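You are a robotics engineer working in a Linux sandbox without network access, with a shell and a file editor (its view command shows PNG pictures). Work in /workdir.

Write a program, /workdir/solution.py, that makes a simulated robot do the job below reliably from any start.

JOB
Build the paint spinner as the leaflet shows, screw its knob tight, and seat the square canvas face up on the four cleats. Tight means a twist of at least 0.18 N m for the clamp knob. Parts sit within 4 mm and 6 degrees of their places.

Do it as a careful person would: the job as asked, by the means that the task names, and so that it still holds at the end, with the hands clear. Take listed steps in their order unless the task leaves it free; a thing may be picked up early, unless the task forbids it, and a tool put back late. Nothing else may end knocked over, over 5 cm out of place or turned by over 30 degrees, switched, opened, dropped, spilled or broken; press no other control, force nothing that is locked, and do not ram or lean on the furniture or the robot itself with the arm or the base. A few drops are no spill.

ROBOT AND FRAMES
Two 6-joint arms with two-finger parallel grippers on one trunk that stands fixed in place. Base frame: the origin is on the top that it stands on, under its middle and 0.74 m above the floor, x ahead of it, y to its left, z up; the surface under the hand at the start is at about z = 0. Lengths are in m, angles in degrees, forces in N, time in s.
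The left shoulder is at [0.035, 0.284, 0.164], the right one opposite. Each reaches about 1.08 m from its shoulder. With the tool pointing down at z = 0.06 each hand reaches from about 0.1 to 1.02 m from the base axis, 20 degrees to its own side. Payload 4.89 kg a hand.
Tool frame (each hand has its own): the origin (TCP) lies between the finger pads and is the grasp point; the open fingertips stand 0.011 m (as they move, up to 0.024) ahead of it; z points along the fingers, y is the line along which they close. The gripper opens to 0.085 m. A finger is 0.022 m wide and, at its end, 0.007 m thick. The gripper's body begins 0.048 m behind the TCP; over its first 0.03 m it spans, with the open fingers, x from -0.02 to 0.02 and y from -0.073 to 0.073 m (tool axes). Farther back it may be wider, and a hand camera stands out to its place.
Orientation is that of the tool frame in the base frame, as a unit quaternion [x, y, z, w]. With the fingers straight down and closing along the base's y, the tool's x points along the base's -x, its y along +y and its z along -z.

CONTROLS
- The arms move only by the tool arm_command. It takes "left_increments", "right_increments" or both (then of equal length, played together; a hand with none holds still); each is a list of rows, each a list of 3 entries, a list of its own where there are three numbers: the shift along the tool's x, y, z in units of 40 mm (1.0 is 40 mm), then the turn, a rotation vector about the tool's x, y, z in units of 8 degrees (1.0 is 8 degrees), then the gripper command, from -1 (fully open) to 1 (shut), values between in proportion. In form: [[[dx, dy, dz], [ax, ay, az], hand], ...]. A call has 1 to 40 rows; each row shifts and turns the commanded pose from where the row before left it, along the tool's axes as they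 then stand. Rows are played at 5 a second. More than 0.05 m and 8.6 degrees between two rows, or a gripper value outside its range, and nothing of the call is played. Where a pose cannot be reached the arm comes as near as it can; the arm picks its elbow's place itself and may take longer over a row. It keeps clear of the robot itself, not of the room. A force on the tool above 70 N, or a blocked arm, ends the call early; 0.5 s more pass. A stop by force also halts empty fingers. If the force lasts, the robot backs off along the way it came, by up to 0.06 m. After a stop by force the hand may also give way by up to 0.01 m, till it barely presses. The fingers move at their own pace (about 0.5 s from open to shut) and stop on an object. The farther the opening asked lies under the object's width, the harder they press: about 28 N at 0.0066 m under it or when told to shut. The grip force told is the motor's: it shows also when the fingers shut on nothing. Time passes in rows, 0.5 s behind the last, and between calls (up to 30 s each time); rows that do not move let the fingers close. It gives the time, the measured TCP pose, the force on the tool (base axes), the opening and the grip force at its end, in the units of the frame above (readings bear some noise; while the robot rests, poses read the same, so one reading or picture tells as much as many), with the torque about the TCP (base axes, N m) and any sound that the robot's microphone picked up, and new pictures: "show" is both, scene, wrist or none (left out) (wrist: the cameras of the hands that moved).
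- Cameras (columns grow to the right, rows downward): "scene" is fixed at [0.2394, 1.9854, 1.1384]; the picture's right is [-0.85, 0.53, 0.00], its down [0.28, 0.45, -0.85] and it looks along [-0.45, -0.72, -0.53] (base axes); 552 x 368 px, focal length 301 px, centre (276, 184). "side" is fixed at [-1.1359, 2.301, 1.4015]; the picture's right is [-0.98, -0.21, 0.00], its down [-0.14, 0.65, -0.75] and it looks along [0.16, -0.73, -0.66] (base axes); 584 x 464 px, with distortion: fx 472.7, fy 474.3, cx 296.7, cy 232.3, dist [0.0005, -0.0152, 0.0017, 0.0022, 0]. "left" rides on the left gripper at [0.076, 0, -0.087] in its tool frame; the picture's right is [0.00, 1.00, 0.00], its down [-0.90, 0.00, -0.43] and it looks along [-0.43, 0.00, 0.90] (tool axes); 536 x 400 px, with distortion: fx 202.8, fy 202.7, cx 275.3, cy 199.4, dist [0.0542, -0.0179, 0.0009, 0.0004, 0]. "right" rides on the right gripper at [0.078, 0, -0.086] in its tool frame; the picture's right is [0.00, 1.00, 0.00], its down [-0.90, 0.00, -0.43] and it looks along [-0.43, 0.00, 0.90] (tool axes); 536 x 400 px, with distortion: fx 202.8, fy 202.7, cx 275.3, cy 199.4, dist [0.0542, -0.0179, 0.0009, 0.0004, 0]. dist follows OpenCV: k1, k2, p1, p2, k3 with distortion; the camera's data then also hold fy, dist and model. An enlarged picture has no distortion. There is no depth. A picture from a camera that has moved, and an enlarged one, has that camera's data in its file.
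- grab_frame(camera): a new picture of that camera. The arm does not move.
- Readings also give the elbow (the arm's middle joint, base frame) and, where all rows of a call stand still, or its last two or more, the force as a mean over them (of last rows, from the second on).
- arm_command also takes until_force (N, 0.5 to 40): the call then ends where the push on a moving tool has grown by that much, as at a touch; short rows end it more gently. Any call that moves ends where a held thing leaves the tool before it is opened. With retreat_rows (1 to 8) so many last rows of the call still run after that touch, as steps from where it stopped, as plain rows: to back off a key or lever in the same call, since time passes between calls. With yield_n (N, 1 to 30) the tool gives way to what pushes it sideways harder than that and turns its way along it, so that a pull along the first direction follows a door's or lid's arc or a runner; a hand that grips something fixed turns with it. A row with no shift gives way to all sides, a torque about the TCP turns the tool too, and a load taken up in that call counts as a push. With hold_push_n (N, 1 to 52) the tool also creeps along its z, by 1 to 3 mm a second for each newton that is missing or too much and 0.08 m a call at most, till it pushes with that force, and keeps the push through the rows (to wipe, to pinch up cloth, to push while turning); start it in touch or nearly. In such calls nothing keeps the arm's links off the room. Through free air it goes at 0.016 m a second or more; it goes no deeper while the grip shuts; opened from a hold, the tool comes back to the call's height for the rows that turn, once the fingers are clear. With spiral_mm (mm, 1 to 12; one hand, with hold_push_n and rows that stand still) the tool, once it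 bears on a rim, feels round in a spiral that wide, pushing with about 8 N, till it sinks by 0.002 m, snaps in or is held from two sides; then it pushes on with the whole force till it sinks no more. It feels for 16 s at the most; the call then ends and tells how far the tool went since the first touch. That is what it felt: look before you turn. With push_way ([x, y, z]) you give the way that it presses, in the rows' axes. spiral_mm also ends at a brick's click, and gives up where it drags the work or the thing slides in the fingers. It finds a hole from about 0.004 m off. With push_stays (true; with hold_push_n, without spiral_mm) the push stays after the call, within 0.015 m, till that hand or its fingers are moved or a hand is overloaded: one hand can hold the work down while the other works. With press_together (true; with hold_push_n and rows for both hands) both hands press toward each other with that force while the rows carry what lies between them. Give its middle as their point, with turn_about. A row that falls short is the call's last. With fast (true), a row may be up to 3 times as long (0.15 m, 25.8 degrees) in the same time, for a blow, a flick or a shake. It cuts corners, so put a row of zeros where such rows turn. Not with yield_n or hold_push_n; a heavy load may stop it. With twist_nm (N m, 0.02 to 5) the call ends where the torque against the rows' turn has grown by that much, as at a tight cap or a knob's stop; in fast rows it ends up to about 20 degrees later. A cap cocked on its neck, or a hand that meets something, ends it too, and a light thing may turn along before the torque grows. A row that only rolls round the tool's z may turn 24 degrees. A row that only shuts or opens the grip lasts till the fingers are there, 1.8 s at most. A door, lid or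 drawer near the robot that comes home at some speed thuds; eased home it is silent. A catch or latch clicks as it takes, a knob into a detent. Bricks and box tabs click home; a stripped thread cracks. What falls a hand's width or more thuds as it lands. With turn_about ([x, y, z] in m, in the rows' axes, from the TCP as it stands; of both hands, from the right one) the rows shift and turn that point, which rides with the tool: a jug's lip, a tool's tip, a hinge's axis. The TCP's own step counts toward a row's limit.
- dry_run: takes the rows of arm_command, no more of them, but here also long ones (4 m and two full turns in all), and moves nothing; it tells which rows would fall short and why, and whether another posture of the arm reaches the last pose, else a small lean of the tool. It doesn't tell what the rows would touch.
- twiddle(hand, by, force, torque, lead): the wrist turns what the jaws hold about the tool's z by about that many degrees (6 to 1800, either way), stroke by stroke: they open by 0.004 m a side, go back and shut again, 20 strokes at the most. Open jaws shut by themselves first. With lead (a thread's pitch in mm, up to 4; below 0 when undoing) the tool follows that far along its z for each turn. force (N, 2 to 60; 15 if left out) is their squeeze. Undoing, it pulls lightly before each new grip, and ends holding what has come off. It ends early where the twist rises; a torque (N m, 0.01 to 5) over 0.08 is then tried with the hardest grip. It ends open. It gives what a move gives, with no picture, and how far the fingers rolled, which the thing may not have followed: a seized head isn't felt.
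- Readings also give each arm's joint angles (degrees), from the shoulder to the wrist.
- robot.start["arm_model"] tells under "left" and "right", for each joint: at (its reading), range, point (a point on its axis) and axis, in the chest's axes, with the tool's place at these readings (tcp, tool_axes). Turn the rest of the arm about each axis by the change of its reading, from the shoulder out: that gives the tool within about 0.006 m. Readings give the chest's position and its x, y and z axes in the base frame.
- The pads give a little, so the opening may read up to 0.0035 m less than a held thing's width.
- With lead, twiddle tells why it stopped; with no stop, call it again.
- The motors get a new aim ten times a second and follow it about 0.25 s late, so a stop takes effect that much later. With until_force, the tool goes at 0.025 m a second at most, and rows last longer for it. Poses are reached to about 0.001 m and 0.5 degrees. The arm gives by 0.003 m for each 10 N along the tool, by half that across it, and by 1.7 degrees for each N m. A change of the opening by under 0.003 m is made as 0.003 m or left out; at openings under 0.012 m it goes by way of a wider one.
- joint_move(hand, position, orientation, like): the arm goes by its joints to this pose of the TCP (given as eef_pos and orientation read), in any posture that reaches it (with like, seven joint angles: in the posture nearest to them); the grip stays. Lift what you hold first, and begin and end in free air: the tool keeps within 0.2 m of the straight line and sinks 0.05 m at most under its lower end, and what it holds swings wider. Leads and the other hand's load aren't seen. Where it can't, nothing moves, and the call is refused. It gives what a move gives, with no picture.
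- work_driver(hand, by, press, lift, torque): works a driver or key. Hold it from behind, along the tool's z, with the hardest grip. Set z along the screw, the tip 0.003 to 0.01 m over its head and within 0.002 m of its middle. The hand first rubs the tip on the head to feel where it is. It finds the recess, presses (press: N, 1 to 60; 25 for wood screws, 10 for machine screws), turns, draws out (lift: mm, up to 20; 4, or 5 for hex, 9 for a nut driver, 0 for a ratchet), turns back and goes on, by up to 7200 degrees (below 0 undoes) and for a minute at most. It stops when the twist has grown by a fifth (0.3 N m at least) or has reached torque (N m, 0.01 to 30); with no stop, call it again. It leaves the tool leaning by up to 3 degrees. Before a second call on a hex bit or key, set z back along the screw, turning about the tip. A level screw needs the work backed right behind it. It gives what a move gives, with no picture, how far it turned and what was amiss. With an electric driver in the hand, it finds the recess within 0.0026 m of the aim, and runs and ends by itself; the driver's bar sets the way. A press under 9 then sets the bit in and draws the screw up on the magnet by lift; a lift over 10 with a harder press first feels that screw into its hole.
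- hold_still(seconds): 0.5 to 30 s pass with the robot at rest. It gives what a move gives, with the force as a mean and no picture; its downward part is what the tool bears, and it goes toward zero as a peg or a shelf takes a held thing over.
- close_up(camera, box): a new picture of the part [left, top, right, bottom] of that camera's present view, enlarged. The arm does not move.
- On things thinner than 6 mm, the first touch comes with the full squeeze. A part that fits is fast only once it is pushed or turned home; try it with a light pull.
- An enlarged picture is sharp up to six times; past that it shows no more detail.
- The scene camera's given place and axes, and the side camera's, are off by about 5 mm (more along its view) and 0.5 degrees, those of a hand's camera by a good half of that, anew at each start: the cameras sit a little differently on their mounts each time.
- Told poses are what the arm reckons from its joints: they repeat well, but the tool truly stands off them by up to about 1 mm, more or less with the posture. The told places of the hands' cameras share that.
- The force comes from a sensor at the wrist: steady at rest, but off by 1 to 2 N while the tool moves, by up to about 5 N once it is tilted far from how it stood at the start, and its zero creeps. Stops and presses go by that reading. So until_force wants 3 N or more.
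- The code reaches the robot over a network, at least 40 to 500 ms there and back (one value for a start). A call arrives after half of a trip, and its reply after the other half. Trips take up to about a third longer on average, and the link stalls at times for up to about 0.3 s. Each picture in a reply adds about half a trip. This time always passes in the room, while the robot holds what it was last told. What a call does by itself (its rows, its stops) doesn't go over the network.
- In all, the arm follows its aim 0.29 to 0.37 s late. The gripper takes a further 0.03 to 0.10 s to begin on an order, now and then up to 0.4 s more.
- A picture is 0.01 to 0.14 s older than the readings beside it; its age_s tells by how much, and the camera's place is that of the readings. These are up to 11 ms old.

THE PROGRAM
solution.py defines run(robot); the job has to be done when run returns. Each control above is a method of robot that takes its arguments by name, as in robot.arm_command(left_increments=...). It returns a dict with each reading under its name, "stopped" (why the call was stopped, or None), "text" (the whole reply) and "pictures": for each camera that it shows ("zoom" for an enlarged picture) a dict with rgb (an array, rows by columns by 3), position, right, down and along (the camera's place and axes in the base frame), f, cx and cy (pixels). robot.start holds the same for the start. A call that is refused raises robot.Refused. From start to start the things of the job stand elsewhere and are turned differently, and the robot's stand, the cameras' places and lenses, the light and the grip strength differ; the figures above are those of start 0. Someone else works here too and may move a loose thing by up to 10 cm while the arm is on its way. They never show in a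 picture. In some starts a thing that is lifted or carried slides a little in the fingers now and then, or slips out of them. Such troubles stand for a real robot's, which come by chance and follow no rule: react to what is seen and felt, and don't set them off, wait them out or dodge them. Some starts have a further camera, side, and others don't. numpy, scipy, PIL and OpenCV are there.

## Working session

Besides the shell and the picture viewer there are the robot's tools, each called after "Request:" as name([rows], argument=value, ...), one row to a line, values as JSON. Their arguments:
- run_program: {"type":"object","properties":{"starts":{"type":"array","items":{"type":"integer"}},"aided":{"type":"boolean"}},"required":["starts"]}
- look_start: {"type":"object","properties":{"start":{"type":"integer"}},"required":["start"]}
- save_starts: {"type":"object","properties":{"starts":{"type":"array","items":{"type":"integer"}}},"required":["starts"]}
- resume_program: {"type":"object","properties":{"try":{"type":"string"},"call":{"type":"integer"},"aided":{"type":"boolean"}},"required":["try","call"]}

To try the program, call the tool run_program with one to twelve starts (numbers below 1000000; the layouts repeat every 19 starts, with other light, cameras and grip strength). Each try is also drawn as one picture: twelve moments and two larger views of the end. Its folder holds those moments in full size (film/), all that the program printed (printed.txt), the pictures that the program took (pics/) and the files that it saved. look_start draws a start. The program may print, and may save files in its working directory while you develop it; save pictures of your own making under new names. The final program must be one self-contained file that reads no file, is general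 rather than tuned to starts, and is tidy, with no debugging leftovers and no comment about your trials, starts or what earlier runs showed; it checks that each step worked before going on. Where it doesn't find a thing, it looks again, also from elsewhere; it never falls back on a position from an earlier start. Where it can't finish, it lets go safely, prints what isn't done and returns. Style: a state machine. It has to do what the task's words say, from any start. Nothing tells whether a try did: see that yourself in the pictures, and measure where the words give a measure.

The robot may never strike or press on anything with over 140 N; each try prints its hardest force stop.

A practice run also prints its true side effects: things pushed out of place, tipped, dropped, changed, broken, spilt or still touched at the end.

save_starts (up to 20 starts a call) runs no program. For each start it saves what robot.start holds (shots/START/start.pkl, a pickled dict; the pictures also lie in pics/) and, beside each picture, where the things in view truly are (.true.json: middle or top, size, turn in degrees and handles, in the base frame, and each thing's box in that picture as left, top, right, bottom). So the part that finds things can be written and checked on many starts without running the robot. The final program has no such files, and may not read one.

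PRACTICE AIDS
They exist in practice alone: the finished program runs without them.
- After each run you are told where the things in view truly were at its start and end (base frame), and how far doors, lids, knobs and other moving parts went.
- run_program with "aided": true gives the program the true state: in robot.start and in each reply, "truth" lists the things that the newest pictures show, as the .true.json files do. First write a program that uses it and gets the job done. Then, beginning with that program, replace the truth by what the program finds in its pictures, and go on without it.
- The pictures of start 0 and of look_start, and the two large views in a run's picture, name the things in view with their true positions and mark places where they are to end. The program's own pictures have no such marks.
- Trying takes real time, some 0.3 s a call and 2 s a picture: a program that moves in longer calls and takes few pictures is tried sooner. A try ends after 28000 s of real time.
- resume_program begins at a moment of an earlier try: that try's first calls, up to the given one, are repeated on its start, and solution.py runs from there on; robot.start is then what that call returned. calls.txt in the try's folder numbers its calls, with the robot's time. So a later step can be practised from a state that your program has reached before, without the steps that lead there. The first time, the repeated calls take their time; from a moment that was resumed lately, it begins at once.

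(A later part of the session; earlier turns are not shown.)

```bash
cd /workdir; cat dev/raw.py; cat dev/clean.py; for s in 102 109 111; do echo == $s; grep -n -i "left the\|slip\|thud" runs/086_start$s/calls.txt | cut -c1-300 | head; done; sed -n 60,64p runs/086_start102/calls.txt | cut -c1-400; sed -n '/^class Router/,/^class Hold/p' src/g_plan.py
```

```text
"""python3 dev/raw.py 41_10:7,8,under 4x400 -> /tmp/m.png (plain views)"""
import sys; sys.path.insert(0,'/workdir/dev')
from show import *
ims=[]; cols,w=4,400
for a in sys.argv[1:]:
    if ':' not in a: cols,w=map(int,a.split('x')); continue
    run,sel=a.split(':'); sel=sel.split(',')
    ims+=[label(cv2.imdecode(r['pic']['rgb'],1)[...,::-1].copy(),'%s v%d'%(run,r['i'])) for r in load_views(rundir(run)) if str(r['i']) in sel or r['tag'] in sel]
cv2.imwrite('/tmp/m.png',mont(ims,cols,w))
# rebuilds the views of a clean (unlogged) run from its pics folder
import sys,json,glob,os,types; sys.path.insert(0,'/workdir/dev')
from show import *
def pic(f):
    p=json.load(open(f[:-4]+'.json')); p['rgb']=cv2.imread(f)[...,::-1]; return p
def load_clean(S,run):
    d='/workdir/runs/'+run; files=sorted(glob.glob(d+'/pics/*_zoom.png')); P=[pic(f) for f in files]
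    cams={}
    for h,x in(('left',.076),('right',.078)):
        c=S.Camera.__new__(S.Camera); p=pic(d+'/pics/000_%s.png'%h)
        c.mount=S.pose((x,0,-.0865),np.array([[0,1,0],[-.902,0,-.431],[-.431,0,.902]]).T); c.correction,c.gains=np.eye(4),np.ones(3); cams[h]=c; c.focal=p['f']
    def view(k,h=None,w=.085): 
        v=S.View(cams[h or ('left' if P[k]['position'][1]>0 else 'right')],P[k],w); v.file=os.path.basename(files[k]); return v
    sc=S.Scene(); V=[view(k) for k in range(8)]
    for c in cams.values(): c.balance(V)
    sc.find_board(V); sc.find(V,[sc.foot,sc.canvas])
    k=[8]
    for h,c in cams.items():
        def look_at(*a,h=h): k[0]+=1; return view(k[0]-1,h)
        c.look_at=look_at
        arm=types.SimpleNamespace(camera=c,name=h,model=types.SimpleNamespace(side=1))
        L=S.Lookout.__new__(S.Lookout); L.scene=sc; L.pilot=types.SimpleNamespace(visit=lambda *a:True); L.calibrate(arm)
    sc.find_board(V)
    wide=[k for k in range(len(P)) if abs(P[k]['f']/P[0]['f']-1)<.01 and abs(P[k]['cy']-P[0]['cy'])<3 and abs(P[k]['position'][0]-P[0]['position'][0])<.004 and P[k]['position'][1]>.2]
    return sc,view,wide,files
== 102
== 109
== 111
60 120.9 s arm_command
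61 121.0 s close_up
62 121.1 s close_up
63 122.9 s arm_command
64 123.8 s arm_command
class Router:
    """Finds the way of an arm, with what it holds, from one pose in free air to another."""

    chance = np.random.default_rng(0)

    def __init__(self, scene, arm):
        self.arm = arm
        self.balks = [balk for balk in scene.balks if balk[0].arm is arm]
        self.space = Space(scene.obstacles(arm.load))
        self.load = apply(arm.grip, arm.load.shape.skin) if arm.load else np.zeros((1, 3))

    def body(self, tool):
        return np.vstack([hand_points(tool, self.arm.width), apply(tool, self.load)])

    def load_spheres(self, posture):
        return np.insert(apply(posture.tool, self.load[::7]), 3, 0.02, axis=1)

    def steps_from_balks(self, posture, other):
        return min((max(posture.steps_to(own), other.steps_to(others)) for own, others in self.balks), default=np.inf)

    def slacks(self, posture, other):
        """By how much each gap is wider than a travelling arm needs; the first two are to the robot."""
        yield sphere_gap(posture.spheres, other.spheres) - 0.021
        yield sphere_gap(self.load_spheres(posture), np.vstack([other.spheres, posture.inner, posture.outer[:16]]))
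        yield posture.base_slack
        yield 0.03 * min(self.steps_from_balks(posture, other) - 4, 1)
        yield posture.room(self.space) - 0.01
        body = self.body(posture.tool)
        yield body[:, 2].min() - TRAVEL_FLOOR
        yield self.space.gap(body) - 0.018

    def has_room(self, posture, other):
        slack = min(itertools.islice(self.slacks(posture, other), 2))
        return slack > 0.002 and self.steps_from_balks(posture, other) > 1

    def viewpoint(self, tool):
        """The posture for a place to look from, if there is room for it."""
        posture = Posture.at(self.arm, tool)
        return posture if posture and posture.is_clear(self.space) and self.space.gap(self.body(tool)) > 0.015 else None

    def stops(self, start, goal):
        """Postures by way of which the arm might go: over both ends, and scattered between them."""
        for end, height in itertools.product((start, goal), (0.03, 0.06, 0.1, 0.15, 0.22)):
            yield end.shifted(height * UP)
            yield end.shifted(0.5 * height * UP + self.chance.normal(0, 0.05, 3))
            yield end.shifted(0.2 * height * UP + self.chance.normal(0, 0.03, 3))
        for spread in np.linspace(5, 40, 60):
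            q = self.chance.normal(start.q + (goal.q - start.q) * self.chance.uniform(0, 1, 6), spread)
            q[3] = q[1] + q[2] + self.chance.normal(0, spread)
            yield Posture.at(self.arm, shifted(self.arm.model.forward(q), 0.06 * UP), np.sign(q[4]))

    def route(self, start, goal, other):
        """Postures that lead from start to goal past the other arm's posture, or None."""
        ends = [(end, np.fromiter(self.slacks(end, other), float) - MM) for end in (start, goal)]

        def allows(posture):
            """Close to an end the gaps may be as narrow as they are there."""
            least = np.min([slacks + 0.5 * max(np.abs(posture.hand - end.hand)[:, :2].max() - 0.015, 0)
                            for end, slacks in ends], axis=0).clip(max=0)
            return (self.arm.model.solve(posture.tool, posture.branch) is not None
                    and all(slack > bound for slack, bound in zip(self.slacks(posture, other), least)))

        def leg(a, b):
            angles = np.linspace(a.q, b.q, int(a.steps_to(b)) + 2)
            coarse_to_fine = sorted(range(1, len(angles) - 1), key=lambda k: k % 3)
            if all(allows(Posture(self.arm, angles[k])) for k in coarse_to_fine):
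                return [Posture(self.arm, q) for q in angles]
            return None

        direct = leg(start, goal)
        if direct:
            return direct
        ahead = [goal] + [stop for stop in self.stops(start, goal) if stop and allows(stop)]
        ways, way, length = [], [start], 0.0
        while goal in ahead:
            ways += [(length + way[-1].steps_to(stop) + 2, stop, way) for stop in ahead]
            ways.sort(key=lambda option: -option[0] - option[1].steps_to(goal))
            onward = None
            while not onward:
                if not ways:
                    return None
                length, stop, way = ways.pop()
                onward = stop in ahead and leg(way[-1], stop)
            way = way + onward
            ahead.remove(stop)
        return way


class Hold(NamedTuple):
```

```bash
cd /workdir; grep -n "TRAVEL_FLOOR" src/*.py | head -2; cat src/b_arm.py | sed -n '/^class Rig/,/^class Pair/p'; ls runs/086_start111/pics | wc -l; ls runs/086_start111/pics | grep png | tr '\n' ' ' | cut -c1-1200
```

```text
src/g_plan.py:6:TRAVEL_FLOOR = 0.085                # the hands travel above every loose part
src/g_plan.py:145:        yield body[:, 2].min() - TRAVEL_FLOOR
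class Rig:
    """The robot with its newest readings."""

    def __init__(self, robot):
        self.robot = robot
        self.readings = robot.start
        self.left, self.right = self.arms = [Arm(self, "left"), Arm(self, "right")]

    def call(self, control, **arguments):
        try:
            reply = getattr(self.robot, control)(**arguments)
        except self.robot.Refused as refusal:
            raise Balked(f"{control} was refused: {refusal}") from None
        if "left_eef_pos" in reply:
            self.readings = reply
            for arm in self.arms:
                if arm.load:
                    arm.load.pose = arm.tool @ arm.grip
        return reply

    def play(self, paths, **options):
        """Moves each arm through its poses, both in step; tells whether something stopped them."""
        for start in range(0, max(map(len, paths.values())), 40):
            chunks = {arm: path[start:start + 40] for arm, path in paths.items()}
            rows = {f"{arm.name}_increments": arm.rows(chunk) for arm, chunk in chunks.items()}
            reply = self.call("arm_command", **rows, **options)
            short = "out of reach" in reply["text"]
            for arm, chunk in chunks.items():
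                arm.aim = arm.tool if reply["stopped"] or short or "yield_n" in options else chunk[-1]
                arm.check_load()
            if short:
                raise Balked("a pose is out of reach")
            if reply["stopped"]:
                return True
        return False


class Pair:
600
000_left.png 000_right.png 000_scene.png 000_side.png 006_zoom.png 008_zoom.png 011_zoom.png 013_zoom.png 018_zoom.png 020_zoom.png 023_zoom.png 025_zoom.png 030_zoom.png 032_zoom.png 035_zoom.png 037_zoom.png 040_zoom.png 042_zoom.png 046_zoom.png 049_zoom.png 051_zoom.png 054_zoom.png 056_zoom.png 059_zoom.png 065_zoom.png 072_zoom.png 075_zoom.png 076_zoom.png 084_zoom.png 085_zoom.png 090_zoom.png 097_zoom.png 100_zoom.png 101_zoom.png 110_zoom.png 111_zoom.png 114_zoom.png 120_zoom.png 124_zoom.png 126_zoom.png 135_zoom.png 136_zoom.png 140_zoom.png 146_zoom.png 149_zoom.png 150_zoom.png 159_zoom.png 160_zoom.png 163_zoom.png 170_zoom.png 172_zoom.png 173_zoom.png 182_zoom.png 183_zoom.png 186_zoom.png 192_zoom.png 194_zoom.png 195_zoom.png 201_zoom.png 202_zoom.png 204_zoom.png 205_zoom.png 209_zoom.png 211_zoom.png 213_zoom.png 215_zoom.png 220_zoom.png 222_zoom.png 224_zoom.png 226_zoom.png 230_zoom.png 233_zoom.png 235_zoom.png 237_zoom.png 239_zoom.png 243_zoom.png 246_zoom.png 248_zoom.png 250_zoom.png 252_zoom.png 256_zoom.png 257_zoom.png 260_zoom.png 262_zoom.png 264_zoom.png 266_zoom.png 270_zoom.png 272_zoom.png 275_zoom.png 277_zoom.png 281_zoom.png 283_zoom.png 28
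```

View /workdir/runs/086_start102/film.png

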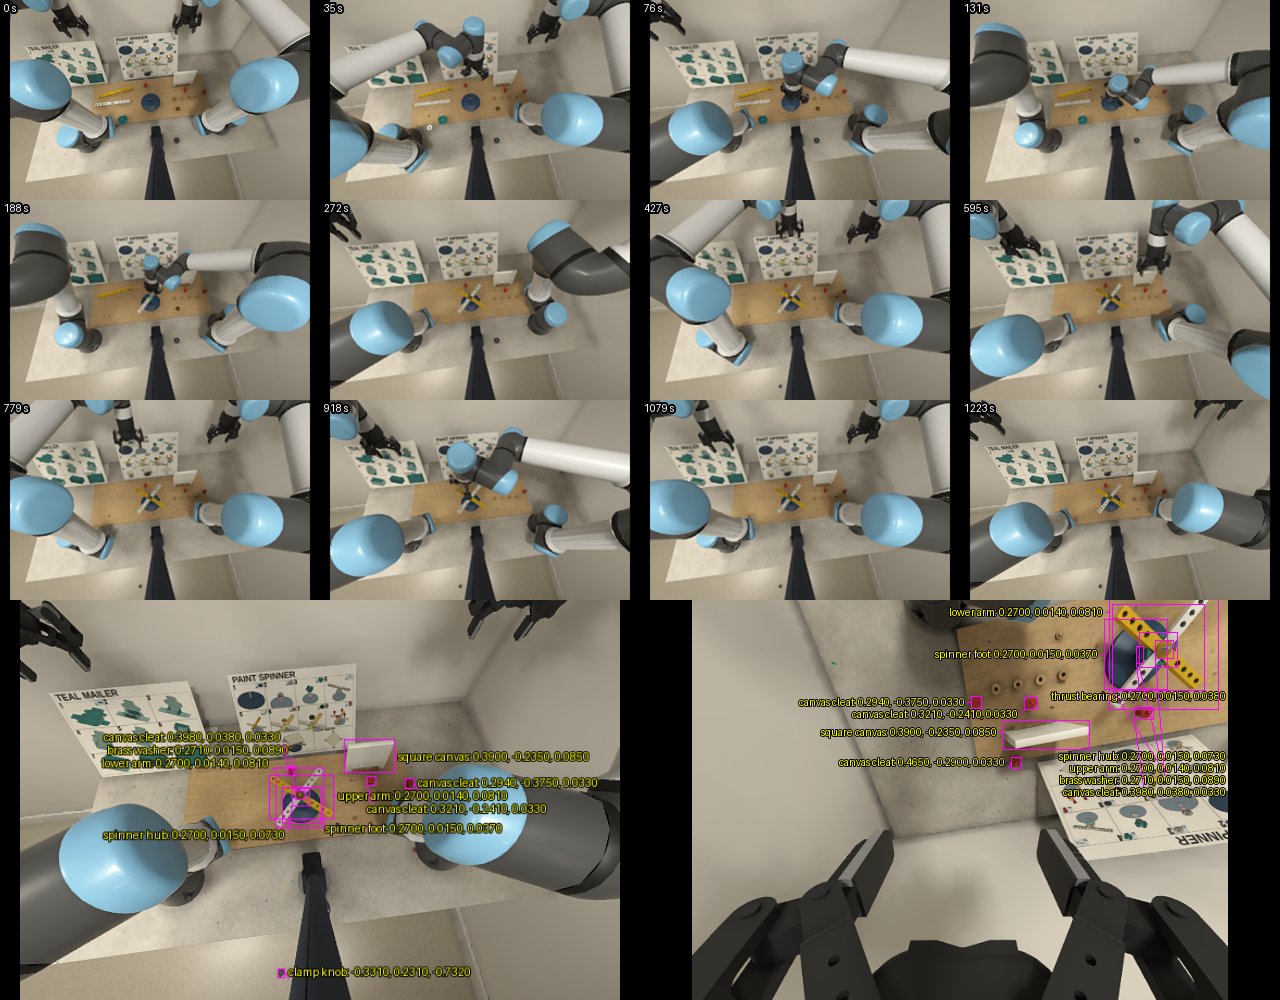

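```bash
cd /workdir; cat tools/mont.py | head -20; P=runs/086_start111/pics; python3 tools/mont.py /tmp/m.png 5 260 $P/182_zoom.png $P/186_zoom.png $P/192_zoom.png $P/194_zoom.png $P/195_zoom.png $P/201_zoom.png $P/202_zoom.png $P/204_zoom.png $P/205_zoom.png; sed -n 184,206p runs/086_start111/calls.txt | tr '\n' ';'; sed -n '/^class Arm/,/^class Rig/p' src/b_arm.py | sed -n '/^class Arm:/,$p'
```

```text
import sys,cv2,numpy as np
def mont(ims,cols,w=None):
    if w: ims=[cv2.resize(i,(w,int(i.shape[0]*w/i.shape[1])),interpolation=cv2.INTER_CUBIC if w>i.shape[1] else cv2.INTER_AREA) for i in ims]
    H=max(i.shape[0] for i in ims);W=max(i.shape[1] for i in ims)
    rows=(len(ims)+cols-1)//cols
    o=np.zeros((rows*H,cols*W,3),np.uint8)
    for k,i in enumerate(ims):
        if i.ndim==2: i=np.dstack([i]*3)
        o[k//cols*H:k//cols*H+i.shape[0],k%cols*W:k%cols*W+i.shape[1]]=i
    return o
if __name__=='__main__':
    out=sys.argv[1];cols=int(sys.argv[2]);w=int(sys.argv[3])
    ims=[]
    for f in sys.argv[4:]:
        i=cv2.imread(f)
        if w: i=cv2.resize(i,(w,int(i.shape[0]*w/i.shape[1])),interpolation=cv2.INTER_CUBIC if w>i.shape[1] else cv2.INTER_AREA)
        cv2.putText(i,f[-40:],(3,12),0,0.4,(0,255,0),1); ims.append(i)
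    cv2.imwrite(out,mont(ims,cols))
184 311.2 s arm_command;185 312.5 s arm_command;186 315.1 s arm_command;187 315.1 s close_up;188 316.9 s arm_command;189 316.9 s close_up;190 319.7 s arm_command;191 319.8 s close_up;192 322.0 s arm_command;193 322.1 s close_up;194 325.0 s arm_command;195 328.0 s arm_command;196 330.4 s arm_command;197 330.4 s close_up;198 333.4 s arm_command;199 333.4 s close_up;200 335.4 s arm_command;201 335.4 s close_up;202 338.8 s arm_command;203 338.9 s close_up;204 342.3 s arm_command;205 342.3 s close_up;206 346.3 s arm_command;class Arm:
    """One arm: its readings, the pose that it was last told, and its basic moves."""

    def __init__(self, rig, name):
        self.rig, self.name = rig, name
        start = rig.robot.start
        self.model = Kinematics(start["arm_model"][name], np.array(start["chest position"]))
        self.aim = self.tool
        self.opening = self.width
        self.load = None            # the part in the fingers
        self.grip = None            # its pose in the tool frame
        self.camera = Camera(self, start["pictures"][name])

    def _reading(self, key):
        return self.rig.readings[f"{self.name}_{key}"]

    @property
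    def tool(self):
        return pose(self._reading("eef_pos"), Rotation.from_quat(self._reading("orientation")).as_matrix())

    @property
    def joints(self):
        return np.array(self._reading("joint angles"))[list(JOINTS)]

    @property
    def branch(self):
        return 1 if self.joints[4] >= 0 else -1

    @property
    def force(self):
        return np.array(self.rig.readings.get(f"{self.name}_mean force", self._reading("contact_force")))

    @property
    def width(self):
        return self._reading("width")

    @property
    def other(self):
        return next(arm for arm in self.rig.arms if arm is not self)

    def rows(self, poses):
        jaws = float(np.clip(1 - 2 * self.opening / FULL_OPENING, -1, 1))
        steps = [inverse(a) @ b for a, b in zip([self.aim] + poses, poses)]
        return [[(s[:3, 3] / 0.04).tolist(), (turn_vector(s[:3, :3]) / 8).tolist(), jaws] for s in steps]

    def move(self, *waypoints, step=0.03, **options):
        """Goes straight from waypoint to waypoint; tells whether something stopped the tool."""
        return self.rig.play({self: divide([self.aim, *waypoints], step)}, **options)

    def glide(self, *waypoints, step=0.03):
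        """A move through free air, which nothing should stop."""
        if self.move(*waypoints, step=step):
            raise Trouble(f"the {self.name} arm was stopped on its way")
        self._rein_in(0.001, 0.5)

    def _rein_in(self, slack, angle_slack):
        """Keeps the reckoned aim within the given slack of where the tool is read to be."""
        shift = self.tool[:3, 3] - self.aim[:3, 3]
        spin = turn_vector(self.tool[:3, :3] @ self.aim[:3, :3].T)
        shift, spin = shift * (np.abs(shift) > slack), spin * (np.abs(spin) > angle_slack)
        shift, spin = shift - 0.3 * slack * np.sign(shift), spin - 0.3 * angle_slack * np.sign(spin)
        self.aim = pose(self.aim[:3, 3] + shift, turn(spin) @ self.aim[:3, :3])
        return bool(shift.any() or spin.any())

    def settle(self, goal, step=0.015):
        """Goes to a pose in free air as exactly as the arm's steps allow."""
        for _ in range(3):
            if self.move(goal, goal, goal, step=step):
                raise Trouble(f"the {self.name} arm was stopped on its way")
            if not self._rein_in(0.00065, 0.4):
                break

    def swing_to(self, tool, joints):
        """Goes by the joints, as it must where the wrist passes through its straight posture."""
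        reply = self.rig.call("joint_move", hand=self.name, position=tool[:3, 3].tolist(),
                              orientation=Rotation.from_matrix(tool[:3, :3]).as_quat().tolist(),
                              like=np.insert(joints, 2, 0.0).tolist())
        self.aim = self.tool
        self.check_load()
        if reply["stopped"]:
            raise Trouble(f"the {self.name} arm was stopped on its way")

    def jaws(self, opening):
        self.opening = opening
        self.move(self.aim)

    def feel(self, goal):
        """Takes one small step and gives the force that bears on the tool once it rests."""
        self.move(*[goal] * 5)
        return self.force

    @contextlib.contextmanager
    def as_if_holding(self, part, grip):
        self.load, self.grip = part, grip
        try:
            yield
        finally:
            self.load = None

    def check_load(self):
        if self.load is not None and self.width < 0.004:
            raise Trouble(f"the {self.load.name} slipped out of the fingers")


class Rig:
```

View /tmp/m.png

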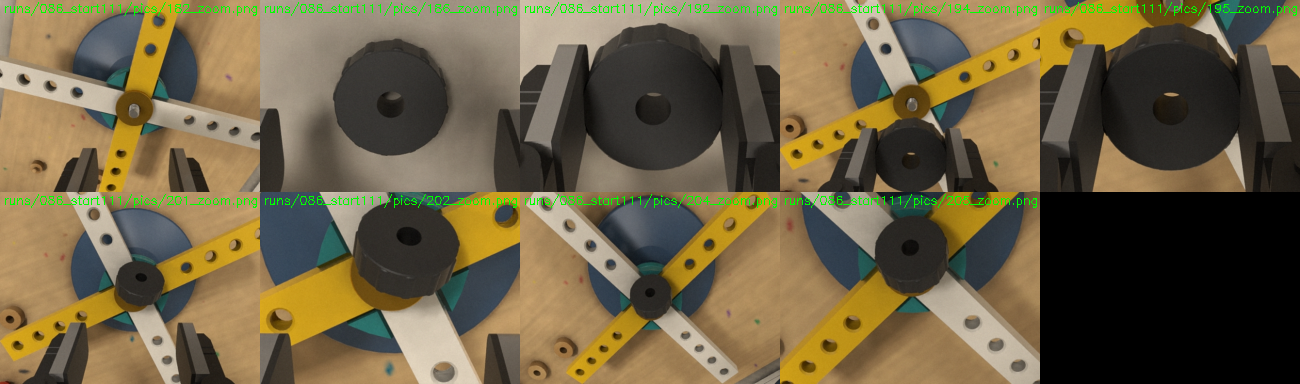

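```bash
cd /workdir; for r in 036 042 054 069 070 071 078 082 086; do for d in runs/${r}_start*; do m=$(grep -h "slipped\|does not sit\|not lie" $d/printed.txt | sed 's/ slipped out of the fingers/ SLIP/; s/the //' | uniq -c | awk '{$1=($1>1?"x"$1:"")}1' | tr '\n' ';'); f=$(grep -c "Not done" $d/printed.txt); [ -n "$m" -o $f = 1 ] && echo "${d#runs/} $([ $f = 1 ] && echo FAIL) $m" | cut -c1-170; done; done; ls -d runs/{036,042,054,069,070,071,078,082,086}_start* | wc -l
```

```text
036_start1   GRASP: lower arm SLIP; CARRY: cleat SLIP; GRASP: canvas SLIP;
036_start3   GRASP: upper arm SLIP;
036_start6   CARRY: hub SLIP; GRASP: cleat SLIP;
036_start8  x3 CARRY: hub does not lie in the fingers as it should;
042_start19 FAIL  CHECK: canvas does not sit in its place;
042_start23  x2 CARRY: cleat SLIP;
042_start27 FAIL  CARRY: canvas SLIP;
042_start29 FAIL  CHECK: canvas does not sit in its place;
042_start30   CARRY: lower arm SLIP; GRASP: upper arm SLIP; GRASP: washer SLIP;x2 CARRY: cleat SLIP;
054_start32 FAIL  CARRY: canvas SLIP;
054_start35 FAIL 
054_start36   CARRY: bearing SLIP; GRASP: upper arm SLIP; CARRY: cleat SLIP;
054_start41   GRASP: upper arm SLIP;
069_start43   CARRY: lower arm SLIP; GRASP: canvas SLIP;
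069_start47   CARRY: lower arm SLIP;
069_start48   GRASP: lower arm SLIP;
069_start49   CARRY: cleat SLIP; CARRY: canvas SLIP;
069_start53   CARRY: cleat SLIP;
069_start54   GRASP: cleat SLIP;
070_start55   CHECK: hub does not sit in its place;
070_start66 FAIL 
071_start66   CARRY: cleat SLIP;
071_start70   GRASP: bearing SLIP;
071_start71 FAIL 
071_start73 FAIL 
078_start83 FAIL  CARRY: canvas SLIP;
078_start84   GRASP: hub SLIP;
082_start88   GRASP: cleat SLIP;
082_start90 FAIL  CARRY: cleat SLIP;
082_start91   CARRY: upper arm SLIP; CARRY: cleat SLIP;
082_start96 FAIL  CHECK: lower arm does not sit in its place;
082_start97 FAIL x2 GRASP: upper arm SLIP; CARRY: washer SLIP;
086_start102 FAIL  CARRY: knob SLIP;
086_start108   GRASP: upper arm SLIP;
086_start109 FAIL  CARRY: bearing SLIP;
086_start111 FAIL  CHECK: knob does not sit in its place;
100
```

```bash
cd /workdir; cat src/e_fit.py; sed -n '/^class Shape/,/^class Thing/p' src/d_shapes.py
```

```text
# ---------------------------------------------------------------------------- fitting shapes to views

def sample(image, pixels):
    grid = np.ascontiguousarray(pixels, np.float32)
    return cv2.remap(image, grid, None, cv2.INTER_LINEAR, borderMode=cv2.BORDER_CONSTANT)


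def showing(view, shape, place, screens=()):
    """The edge points of a shape that show in a view, their pixels, and the edges' normals there."""
    points, tangents = shape.outline(apply(inverse(place), view.eye))
    points, tangents = apply(place, points), tangents @ place[:3, :3].T
    pixels = view.project(points)
    keep = view.inside(pixels)
    for screen in (view.fingers, *screens):
        keep[keep] = ~screen.hides(points[keep], view.eye)
    along = unit(view.project(points[keep] + 1e-4 * tangents[keep]) - pixels[keep])
    return points[keep], pixels[keep], along[:, ::-1] * (1, -1)


def nearest_edges(view, pixels, normals, reach):
    """How far along each normal the likeliest edge lies, in pixels, and how sure it is (0 to 1)."""
    blur = max(1.0, reach / 5)
    offsets = np.linspace(-reach - 1, reach + 1, 2 * int(reach / blur * 1.3 + 2) + 1)
    across, down = (sample(slope, pixels[:, None] + offsets[:, None] * normals[:, None]) for slope in view.slopes(blur))
    nx, ny = normals[:, :1, None], normals[:, 1:, None]
    step, skew = np.linalg.norm(across * nx + down * ny, axis=2), np.linalg.norm(down * nx - across * ny, axis=2)
    before, here, after = step[:, :-2], step[:, 1:-1], step[:, 2:]
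    strength = np.maximum(here - 1.5 * skew[:, 1:-1] - 0.6, 0) * (here > before) * (here >= after)
    sureness = strength / (strength + 1.5)
    best = np.arange(len(pixels)), np.argmax(sureness * np.exp(-(offsets[1:-1] / reach) ** 2), axis=1)
    between = (after - before)[best] / np.maximum(2 * (2 * here - before - after)[best], 1e-6)
    return offsets[1:-1][best[1]] + np.clip(between, -0.5, 0.5) * (offsets[1] - offsets[0]), sureness[best]


def edge_planes(view, shape, place, screens, reach):
    """Edge points, the planes through the eye in which they are seen to lie, and the sureness."""
    points, pixels, normals = showing(view, shape, place, screens)
    if len(points) < 4:
        return np.empty((0, 3)), np.empty((0, 4)), np.empty(0)
    offsets, sureness = nearest_edges(view, pixels, normals, max(2.5, reach / view.pixel_size(points.mean(0))))
    level = ((pixels - view.centre) * normals).sum(1) + offsets
    planes = unit(np.c_[normals, -level / view.focal]) @ view.pose[:3, :3].T
    return points, np.c_[planes, -planes @ view.eye], sureness


class Fit:
    """Where a shape fits the edges in some views, and the `share` of its edges that lie on theirs.

    `leeway` tells how far it may plausibly be from the guess: three shifts and three turns, along
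    and about the columns of `axes`.
    """

    def __init__(self, views, shape, guess, leeway, screens=(), reach=1.5 * MM, axes=np.eye(3)):
        self.pose = guess
        pivot = apply(guess, shape.middle)
        scale = np.kron(np.eye(2), axes) * np.r_[leeway[:3], np.radians(leeway[3:])]
        finest = max(0.45 * MM, 2 * min(view.pixel_size(pivot) for view in views))
        change = np.zeros(6)
        for span in (*np.geomspace(max(reach, finest), finest, 4 + int(reach / (1.5 * MM))), finest):
            found = [edge_planes(view, shape, self.pose, screens, span) for view in views]
            points, planes, sureness = (np.concatenate(column) for column in zip(*found))
            points = apply(inverse(self.pose), points)
            for _ in range(4):
                placed = apply(self.pose, points)
                misses = (placed * planes[:, :3]).sum(1) + planes[:, 3]
                weights = sureness / (1 + (3 * misses / span) ** 2) * 400 / finest ** 2 / max(len(points), 100)
                slopes = np.c_[planes[:, :3], np.cross(placed - apply(self.pose, shape.middle), planes[:, :3])] @ scale
                gradient = slopes.T @ (weights * misses) + change
                change -= np.linalg.solve(slopes.T * weights @ slopes + np.eye(6), gradient)
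                shift, spin = np.split(scale @ change, 2)
                self.pose = pose(pivot + shift, turn(np.degrees(spin))) @ shifted(guess, -pivot)
        self.count = len(points)
        self.share = float(np.sum(np.minimum(3 * sureness, 1) * np.exp(-(misses / finest) ** 2)) / max(len(points), 30))


def search(view, shape, guesses, reach, screens=(), keep=1, level=True):
    """Shifts each guess by up to `reach` to where its edges run like the picture's; gives the best."""
    middle = apply(guesses[0], shape.middle)
    cell = max(1.0, max(0.6 * MM, reach / 25) / view.pixel_size(middle))
    steps = int(np.ceil(reach / view.pixel_size(middle) / cell))
    runs = cv2.resize(edge_directions(*view.slopes(0.6 * cell)), None, None, 1 / cell, 1 / cell, cv2.INTER_AREA)
    runs = np.pad(runs.transpose(2, 0, 1), ((0, 0), (steps, steps + 2), (steps, steps + 2)))
    windows = np.lib.stride_tricks.sliding_window_view(runs, (2 * steps + 1,) * 2, axis=(1, 2))
    results = []
    for guess in guesses:
        _, pixels, normals = showing(view, shape, guess, screens)
        column, row = ((pixels + 0.5) / cell).astype(int).T
        nx, ny = np.float32(normals.T)
        score = np.tensordot(np.array([nx ** 2 - ny ** 2, 2 * nx * ny]), windows[:, row, column]) / max(len(nx), 30)
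        offset = (np.array(np.unravel_index(score.argmax(), score.shape))[::-1] - steps) * cell
        middle = apply(guess, shape.middle)
        if level:
            shift = view.on_level(view.project(middle) + offset, middle[2]) - middle
        else:
            shift = view.pose[:3, :2] @ offset * view.pixel_size(middle)
        results.append((score.max(), shifted(guess, shift)))
    return [place for _, place in sorted(results, key=lambda result: -result[0])[:keep]]


def silhouette(view, thing):
    mask = np.zeros(view.rgb.shape[:2], np.uint8)
    for solid in thing.shape.solids:
        pixels = np.clip(view.project(apply(thing.pose, solid.corners)), -5000, 5000)
        cv2.fillConvexPoly(mask, cv2.convexHull(np.int32(pixels.round())), 1)
    return mask


def merit(view, shape, fit, screens=()):
    """How well a fit is borne out (0 to 1): by its edges, its colour, and how much of it shows."""
    area = silhouette(view, Thing(shape, fit.pose))
    for screen in (view.fingers, *screens):
        area[silhouette(view, screen) > 0] = 0
    coloured = (area & view.mask(shape.colour)).sum() / max(area.sum(), 1)
    shown = fit.count / max(len(shape.outline(apply(inverse(fit.pose), view.eye))[0]), 1)
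    return fit.share * min(1.0, coloured / 0.55) * min(1.0, shown / 0.6)
class Shape:
    """A rigid thing as convex solids, with the edges that show in pictures.

    `turned` are profiles about its z axis, `blocks` solids with sharp edges, `bulk` solids whose
    edges do not show; `rings` (x, radius, z) and `lines` are further edges, all in millimetres.
    Of a `rounded` shape only the silhouette shows.
    """

    def __init__(self, name, colour=None, turned=(), blocks=(), bulk=(), rings=(), lines=(), symmetry=0,
                 rounded=False):
        self.name, self.colour, self.symmetry, self.rounded = name, colour, symmetry, rounded
        self.solids = [lathe(profile) for profile in turned] + list(blocks) + list(bulk)
        self.corners = np.vstack([solid.corners for solid in self.solids])
        self.middle = (self.corners.min(0) + self.corners.max(0)) / 2
        self.height = self.corners[:, 2].max()
        self.radius = np.linalg.norm(self.corners - self.middle, axis=1).max()
        spacing = np.clip(self.radius / 14, 1.5 * MM, 4 * MM)
        points, tangents, flanks = [np.empty((0, 3))], [np.empty((0, 3))], [np.empty((0, 3))]
        for x, r, z in np.array(list(rings) + [(0, *p) for profile in turned for p in profile]).reshape(-1, 3) * MM:
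            count = max(16, int(2 * np.pi * r / spacing))
            rim = np.array([heading(a) for a in np.arange(count) * 360 / count])
            points.append(rim * r + (x, 0, z))
            tangents.append(np.cross(UP, rim))
        for a, b in [edge for solid in blocks for edge in solid.edges()] + list(np.array(lines) * MM):
            points.append(self._spread(a, b, spacing))
            tangents.append(np.tile(unit(b - a), (len(points[-1]), 1)))
        for profile in turned:
            for a, b in zip(np.array(profile[:-1]) * MM, np.array(profile[1:]) * MM):
                along = self._spread(a, b, spacing)
                flanks.append(np.c_[along, np.full(len(along), (b[0] - a[0]) / (b[1] - a[1]))])
        self.points, self.tangents, self.flanks = np.vstack(points), np.vstack(tangents), np.vstack(flanks)

    @staticmethod
    def _spread(a, b, spacing):
        count = int(round(norm(b - a) / spacing))
        return a + np.outer((np.arange(count) + 0.5) / max(count, 1), b - a)

    def skin(self):
        return np.vstack([solid.skin(0.012 if self.radius > 0.06 else 0.008) for solid in self.solids])

    def outline(self, eye):
        """The points of its edges that show from this eye, and the edges' directions, in its frame."""
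        r, z, slope = self.flanks.T
        cosine = (r + slope * (eye[2] - z)) / max(norm(eye[:2]), 1e-6)
        r, z, slope, cosine = (np.tile(v[np.abs(cosine) < 0.95], 2) for v in (r, z, slope, cosine))
        angle = np.arctan2(eye[1], eye[0]) + np.arccos(cosine) * np.repeat((-1, 1), len(r) // 2)
        rim = np.c_[np.cos(angle), np.sin(angle), 0 * angle]
        points = np.vstack([self.points, rim * r[:, None] + np.outer(z, UP)])
        tangents = np.vstack([self.tangents, unit(rim * slope[:, None] + UP)])
        shows = ~self.hides(points + 4 * MM * self.rounded * unit(points - eye), eye, -0.06 * MM)
        return points[shows], tangents[shows]

    def hides(self, points, eye, grown):
        hidden, rays = np.zeros(len(points), bool), unit(points - eye)
        for solid in self.solids:
            to = solid.middle - eye
            near = ~hidden & (to @ to - (rays @ to) ** 2 < (solid.radius + 2 * abs(grown)) ** 2)
            if near.any():
                hidden[near] = solid.hides(points[near], eye, grown)
        return hidden

    def distance(self, points):
        return np.min([solid.distance(points) for solid in self.solids], axis=0)


ARM_HOLES = (48, 69, 90, 111)       # mm from the middle of an arm; the cleats go into the second
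HOLE_RINGS = ((5.6, 12), (4.25, 10.7), (4.25, 0))
THREAD_PITCH = 1.25                 # mm


def arm_shape(name, colour, notch_up):
    low, high = (0, 6) if notch_up else (6, 12)
    face = 12 if notch_up else 0
    sides = [((-122, 12 - face), (122, 12 - face)), ((-11.5, 6), (11.5, 6))]
    sides += [((s * x, z), (s * x2, z2)) for s in (-1, 1)
              for x, z, x2, z2 in ((11.5, face, 122, face), (122, 0, 122, 12), (11.5, 6, 11.5, face))]
    lines = [((x, y, z), (x2, y, z2)) for y in (-11, 11) for (x, z), (x2, z2) in sides]
    lines += [((s * x, -11, z), (s * x, 11, z)) for s in (-1, 1) for x, z in ((122, 0), (122, 12), (11.5, face))]
    return Shape(name, colour, symmetry=180, lines=lines,
                 bulk=[block((-122, -11.5), (-11, 11), (0, 12)), block((11.5, 122), (-11, 11), (0, 12)),
                       block((-12, 12), (-11, 11), (low, high))],
                 rings=[(s * x, r, z) for s in (-1, 1) for x in ARM_HOLES for r, z in HOLE_RINGS]
                 + [(0, 4.4, high), (0, 5.7, low)])


FOOT = Shape("foot", "blue", turned=[[(67.5, 0), (67.5, 7), (30, 19)], [(17, 19), (17, 24)],
                                     [(6, 24), (6, 54.5), (4.5, 56)]])
SPINDLE_TIP = Shape("spindle", turned=[[(6, 54.5), (4.5, 56)]])
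BEARING = Shape("bearing", "grey", turned=[[(15.9, 0), (15.9, 10)]],
                rings=[(0, 7.2, 0), (0, 15.9, 3.4), (0, 15.9, 6.6), (0, 7.2, 10)])
LUG = np.array([(x, y, z) for near, z in ((11.5, 32), (11.5, 39.7), (13.3, 42.5))
                for x, y in ((near, near), (near, 26.1), (26.1, near))]) * MM
HUB = Shape("hub", "teal", symmetry=90, rings=[(0, 7.5, 0)],
            turned=[[(14.8, 0), (14.8, 25.5)], [(29, 25.5), (29, 32)], [(4, 32), (4, 58.5), (3.1, 59.5)]],
            blocks=[Solid(LUG * (a, b, 1)) for a in (-1, 1) for b in (-1, 1)])
LOWER_ARM = arm_shape("lower arm", "white", notch_up=True)
UPPER_ARM = arm_shape("upper arm", "yellow", notch_up=False)
HOLE = Shape("hole", bulk=[block((-6, 6), (-6, 6), (10, 10.6))], rings=[(0, r, z) for r, z in HOLE_RINGS[:2]])
WASHER = Shape("washer", "brass", turned=[[(15, 0), (15.5, 0.5), (15.5, 3.5), (15, 4)]],
               rings=[(0, 5.5, 0), (0, 5.5, 4)])
KNOB = Shape("knob", "black", turned=[[(9, 0), (9, 4.6)], [(17.6, 4.6), (17.3, 16)]], rings=[(0, 5.2, 0), (0, 4.3, 16)])
CLEAT = Shape("cleat", "red", turned=[[(2.6, 0), (3.95, 1.4), (3.95, 10.9)], [(9.35, 10.9), (9.35, 34.4)],
                                      [(13.6, 34.4), (13.4, 37.6)], [(5, 37.6), (5, 45.1), (2, 48)]])
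CANVAS = Shape("canvas", "white", symmetry=90, rounded=True, blocks=[block((-75.3, 75.3), (-75.3, 75.3), (0, 17))],
               lines=4 * [((x, y, 0), (x, y, 17)) for x in (-75.3, 75.3) for y in (-75.3, 75.3)])   # to weigh more
TURNED_OVER = pose(2 * CANVAS.middle, turn((0, 180, 0)))
FRAME = Shape("inner rim of the frame", blocks=[block((-58.5, 58.5), (-58.5, 58.5), (0, 0.2))])

BOARD_SIZE = np.array([330, 820, 9]) * MM
WASHER_STAND = np.array([-110, -180, 17]) * MM
RACK = pose(np.array([93.5, -250, 85]) * MM, turn((0, 0, -90)) @ turn((90, 0, 0)))   # the canvas in the board's rack
BUSHES = Shape("bushes", bulk=[lathe([(12.5, 9), (12.5, 21)], (-30, y), 8) for y in (-170, -225, -280, -335)])
PEGS = Shape("pegs and rack", bulk=BUSHES.solids + [block((x, x + 8), (-300, -200), (9, 34)) for x in (67.5, 94.5)]
             + [lathe([(6, 9), (6, 34)], (-100, 290), 8), lathe([(11, 9), (11, 17), (3, 28)], (-110, -180), 8)])
BOARD = Shape("board", blocks=[block((-165, 165), (-410, 410), (0, 9))], bulk=PEGS.solids)
LEAFLETS = Shape("leaflets", bulk=[prism([(168, 0), (168, 8), (345, 270), (385, 270), (385, 0)], (-275, 760), axis=1)])
ROOM = Shape("room", bulk=[block((-450, 400), (-800, 900), (-500, 0)), block((375, 900), (-1500, 1500), (0, 1500)),
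                           block((-1200, 900), (-1300, -745), (0, 1500))])
MAST = Shape("camera mast", bulk=[lathe([(48, 0), (48, 45), (35, 95)], sides=12),
                                  block((-75, 88), (-32, 32), (90, 135)),
                                  prism([(-22, 100), (28, 100), (-90, 950), (-150, 950)], (-24, 24), axis=1)])


@functools.cache
def finger_shape(opening):
    """The fingers and the palm in the tool frame, opened to so many whole millimetres."""
    half, tip = opening / 2, fingertip_reach(opening * MM) / MM
    knuckle = np.interp(opening, (0, 45, 85), (62, 68, 69)), np.interp(opening, (0, 45, 85), (-69, -80, -93))
    pad = [(half, tip), (half + 7.5, tip), (half + 7.5, tip - 38), (half, tip - 38)]
    joint = [(half + y, tip - z) for y, z in ((2, 20), (9, 20), (31, 46), (31, 56), (2, 52))]
    link = [(half + 2, tip - 39), (half + 13, tip - 39), (half + 14, tip - 48), (19, -82), (6, -76)]
    lever = [(half + 19, tip - 50), (half + 31, tip - 50), knuckle, (30, -92), (30, -76)]
    fingers = [prism([(side * y, z) for y, z in outline], (-x, x), axis=0)
               for side in (-1, 1) for outline, x in ((pad, 11), (joint, 13.5), (link, 19.5), (lever, 14))]
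    return Shape("fingers", bulk=fingers + [block((-35, 35), (-39, 39), (-105, -68))])


WRIST = Shape("wrist and camera", bulk=[
    lathe([(40, -160), (40, -95)], sides=12), block((-57, -36), (-18, 18), (-124, -75)),
    prism([(62, -92), (88, -78), (102, -104), (38, -134), (38, -116)], (-15, 15), axis=1)])


class Thing:
```

```bash
cd /workdir; sed -n 160,184p runs/086_start111/calls.txt | tr '\n' ';'; echo; cat dev/x_head.py | head -30; cat dev/rec.py | cut -c1-240; sed -n '/^COLOURS\|^MASKS\|^TINTS/,$p' src/c_cam.py | head -5; cat src/c_cam.py
```

```text
160 281.6 s arm_command;161 281.7 s close_up;162 285.5 s arm_command;163 285.5 s close_up;164 285.7 s close_up;165 287.9 s arm_command;166 288.8 s arm_command;167 290.4 s arm_command;168 291.5 s arm_command;169 293.6 s arm_command;170 293.7 s close_up;171 293.8 s close_up;172 295.9 s arm_command;173 296.0 s close_up;174 296.1 s close_up;175 297.7 s arm_command;176 301.1 s arm_command;177 301.1 s close_up;178 302.9 s arm_command;179 302.9 s close_up;180 305.9 s arm_command;181 306.0 s close_up;182 308.1 s arm_command;183 308.2 s close_up;184 311.2 s arm_command;
import time, numpy as np
from scipy.spatial.transform import Rotation
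Z=[0,0,0]
class X:
    def __init__(s,robot,hand='right'):
        s.r,s.h=robot,hand; s.R=Rotation.from_quat(robot.start[hand+'_orientation']).as_matrix(); s.g=1
    def T(s,words=('cleat','knob')):
        r=s.r.grab_frame(camera=s.h); L=[([round(x*1e3) for x in t['centre']],t['tilt']) for t in r['truth'] if any(w in t['name'] for w in words)]
        return str(L).replace(' ','')
    def go(s,d,n=4,truth=True):
        r=s.r.arm_command(**{s.h+'_increments':[[(s.R.T@np.array(d)*1e-3/0.04).tolist(),Z,s.g]]+[[Z,Z,s.g]]*n})
        print(d,(np.array(r[s.h+'_eef_pos'])*1e3).round(1),r.get(s.h+'_mean force'),[x for x in r['text'].split('\n') if 'heard' in x] or '',s.T() if truth else '')
    def open(s,w):
        s.g=1-2*w/85; s.go(Z,0)

# ---- development only
import pickle, time, traceback
np.set_printoptions(precision=4,suppress=True,linewidth=200)
LOG=open('log.txt','w',buffering=1)
def log(*a): print(*a,file=LOG)
VIEWS=open('views.pkl','wb'); NV=[0]; TRUTH={}; TAG=['']; NC=[0]
_call=Rig.call
def call(self,control,**kw):
    r=_call(self,control,**kw); NC[0]+=1
    if r.get('truth') and r.get('pictures'): TRUTH['last']=r['truth']
    if control=='close_up':
        arm=self.left if kw['camera']=='left' else self.right
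        p=dict(r['pictures']['zoom']); p['rgb']=cv2.imencode('.png',np.ascontiguousarray(p['rgb']))[1]
        pickle.dump(dict(i=NV[0],tag=TAG[0],pic=p,hand=arm.name,mount=arm.camera.mount,corr=arm.camera.correction,width=arm.width,truth=r.get('truth'),q=arm.joints,call=NC[0]),VIEWS); VIEWS.flush(); NV[0]+=1
    elif control!='dry_run':
        opt={k:v for k,v in kw.items() if 'increments' not in k and k not in('push_way','like','position','orientation')}
        extra=[x for x in r['text'].split('\n') if not x.startswith(('left_','right_','chest','time_s','head','left joints','right joints','stopped'))]
        if opt or r['stopped'] or extra:
            h=kw.get('hand') or ('left' if 'left_increments' in kw else 'right')
            st=r['stopped']; st='TOUCH' if st and 'changed by as much' in st else st
            log(f'  #{NC[0]}',control[:7],h,opt,r[h+'_eef_pos'],'F',r[h+'_contact_force'],'w',r[h+'_width'],st or '',extra or '')
    return r
Rig.call=call
_rig=Rig.__init__
def rig_init(self,robot):
    pickle.dump(dict(robot.start),open('start.pkl','wb')); _rig(self,robot)
Rig.__init__=rig_init
COLOURS = {                         # ranges of hue, saturation and value
    "red": ((-20, 18), (0.47, 1), (0.1, 1)), "teal": ((135, 196), (0.2, 1), (0.08, 1)),
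    "blue": ((198, 228), (0.16, 0.7), (0.1, 0.65)), "yellow": ((39, 62), (0.6, 1), (0.3, 1)),
    "wood": ((24, 43), (0.29, 0.6), (0.2, 1)), "brass": ((33, 65), (0.27, 1), (0.12, 1)),
    "white": (ANY_HUE, (0, 0.28), (0.4, 1)), "grey": (ANY_HUE, (0, 0.3), (0.2, 1)),

# ----------------------------------------------------------------------------------------- cameras

ANY_HUE = (-60, 300)
COLOURS = {                         # ranges of hue, saturation and value
    "red": ((-20, 18), (0.47, 1), (0.1, 1)), "teal": ((135, 196), (0.2, 1), (0.08, 1)),
    "blue": ((198, 228), (0.16, 0.7), (0.1, 0.65)), "yellow": ((39, 62), (0.6, 1), (0.3, 1)),
    "wood": ((24, 43), (0.29, 0.6), (0.2, 1)), "brass": ((33, 65), (0.27, 1), (0.12, 1)),
    "white": (ANY_HUE, (0, 0.28), (0.4, 1)), "grey": (ANY_HUE, (0, 0.3), (0.2, 1)),
    "black": (ANY_HUE, (0, 0.36), (0, 0.58))}
BACKDROPS = np.log([(1.048, 0.911), (1.202, 0.707)])    # red and blue against green, of the table and of the board


def contrast(rgb, blur):
    """How brightness and colour change across and down a picture, in units of its own grain."""
    tones = cv2.GaussianBlur(np.log(np.float32(rgb) + 12), (0, 0), blur)
    tones = cv2.transform(tones, blur * np.array([[0.3, 0.4, 0.3], [1, -1, 0], [0.4, 0.4, -0.8]]))
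    across, down = (cv2.Scharr(tones, -1, dx, 1 - dx) / 12.8 for dx in (1, 0))
    grain = float(1.5 * np.sqrt(np.percentile((across[::3, ::3] ** 2 + down[::3, ::3] ** 2).sum(2), 35)) + 0.02)
    return across / grain, down / grain


def edge_directions(across, down):
    """Cosine and sine of twice each edge's direction; they fade where there is no edge."""
    doubled = np.dstack([(across ** 2 - down ** 2).sum(2), 2 * (across * down).sum(2)])
    return doubled / ((across ** 2 + down ** 2).sum(2, keepdims=True) + 12)


def told_pose(picture):
    axes = np.column_stack([picture["right"], picture["down"], picture["along"]])
    return pose(picture["position"], Rotation.from_matrix(axes).as_matrix())


class View:
    """An enlarged, undistorted picture of a hand camera, with the hand's state when it was taken."""

    def __init__(self, camera, picture, opening, load=()):
        self.camera = camera
        self.rgb = np.ascontiguousarray(picture["rgb"], np.uint8)
        self.focal, self.centre = picture["f"], np.array([picture["cx"], picture["cy"]]) - 0.5
        self.told = told_pose(picture)
        self.tool = self.told @ inverse(camera.mount)
        self.fingers = fingers_at(self.tool, opening - 1.5 * MM)
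        self.load = list(load)
        self._slopes = {}

    @property
    def pose(self):
        return self.told @ self.camera.correction

    @property
    def eye(self):
        return self.pose[:3, 3]

    def project(self, points):
        local = apply(inverse(self.pose), points)
        return self.centre + self.focal * local[..., :2] / np.maximum(local[..., 2:], 1e-4)

    def on_level(self, pixels, z):
        """Where the rays through these pixels meet the level plane at height z."""
        flat = (np.asarray(pixels, float) - self.centre) / self.focal
        rays = np.concatenate([flat, np.ones_like(flat[..., :1])], -1) @ self.pose[:3, :3].T
        return self.eye + rays * (z - self.eye[2]) / np.minimum(rays[..., 2:], -1e-3)

    def inside(self, pixels, border=2):
        size = np.array(self.rgb.shape[1::-1])
        return np.all((pixels > border) & (pixels < size - 1 - border), axis=-1)

    def pixel_size(self, point):
        return max(apply(inverse(self.pose), point)[2], 0.03) / self.focal

    def slopes(self, blur):
        level = int(np.clip(round(2 * np.log2(blur)), 0, 5))
        if level not in self._slopes:
            self._slopes[level] = contrast(self.rgb, 2 ** (level / 2))
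        return self._slopes[level]

    def hsv(self):
        balanced = np.float32(np.minimum(self.rgb * self.camera.gains / 255, 1))
        hsv = cv2.cvtColor(cv2.GaussianBlur(balanced, (0, 0), 0.9), cv2.COLOR_RGB2HSV)
        hsv[..., 0] = (hsv[..., 0] + 60) % 360 - 60
        return hsv

    def rings(self):
        return ring_hints(self)

    def mask(self, colour):
        low, high = np.float32(COLOURS[colour]).T
        return cv2.inRange(self.hsv, low, high) // 255


class Camera:
    """A hand camera; `correction` is how it truly sits on its mount, and `gains` undo its colour cast."""

    def __init__(self, arm, picture):
        self.arm = arm
        self.mount = inverse(arm.tool) @ told_pose(picture)
        self.correction, self.gains = np.eye(4), np.ones(3)
        self.size = np.array(picture["rgb"].shape[1::-1])
        self.focal, self.centre = picture["f"], np.array([picture["cx"], picture["cy"]])
        self.radial = np.asarray(picture.get("dist", (0, 0)))[:2]

    def balance(self, views):
        """Sets the gains so that the table and the board show in their own colours in its wide views."""
        casts = np.array(list(itertools.product(np.linspace(-0.2, 0.2, 41), repeat=2)))
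        support = np.ones((len(BACKDROPS), len(casts)))
        for view in views:
            if view.camera is self:
                levels = np.log(cv2.blur(view.rgb, (8, 8))[::12, ::12].reshape(-1, 3) + 0.5)
                tints = levels[:, ::2] - levels[:, 1:2]
                support += [np.exp(-(cdist(casts + backdrop, tints) / 0.03) ** 2).sum(1) for backdrop in BACKDROPS]
        odds = np.sqrt(support).sum(0) * np.exp(-(casts ** 2).sum(1) / 0.2)
        self.gains = np.insert(np.exp(-casts[odds.argmax()]), 1, 1)

    def _enlarge(self, middle, share):
        half = self.size * np.clip(share, 1 / 6, 0.98) / 2
        middle = np.clip(middle, half, self.size - half)
        box = [int(round(v)) for v in (*(middle - half), *(middle + half))]
        arm = self.arm
        picture = arm.rig.call("close_up", camera=arm.name, box=box)["pictures"]["zoom"]
        return View(self, picture, arm.width, [Thing(arm.load.shape, arm.load.pose)] if arm.load else ())

    def look_at(self, points, margin=0.008):
        """A view that just takes in these points and a margin around them."""
        local = apply(inverse(self.arm.tool @ self.mount @ self.correction), np.atleast_2d(points))
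        depth = np.maximum(local[:, 2:], 0.03)
        flat = local[:, :2] / depth
        r2 = np.minimum((flat ** 2).sum(1, keepdims=True), 2.5)
        pixels = self.centre + self.focal * flat * (1 + self.radial[0] * r2 + self.radial[1] * r2 ** 2)
        pad = self.focal * margin / depth
        low, high = np.clip((pixels - pad).min(0), 0, self.size), np.clip((pixels + pad).max(0), 0, self.size)
        return self._enlarge((low + high) / 2, ((high - low) / self.size).max())

    def look_wide(self):
        """A view of the widest stretch that the fingers leave free."""
        return self._enlarge(np.array([self.centre[0], 0]), 0.58)
```

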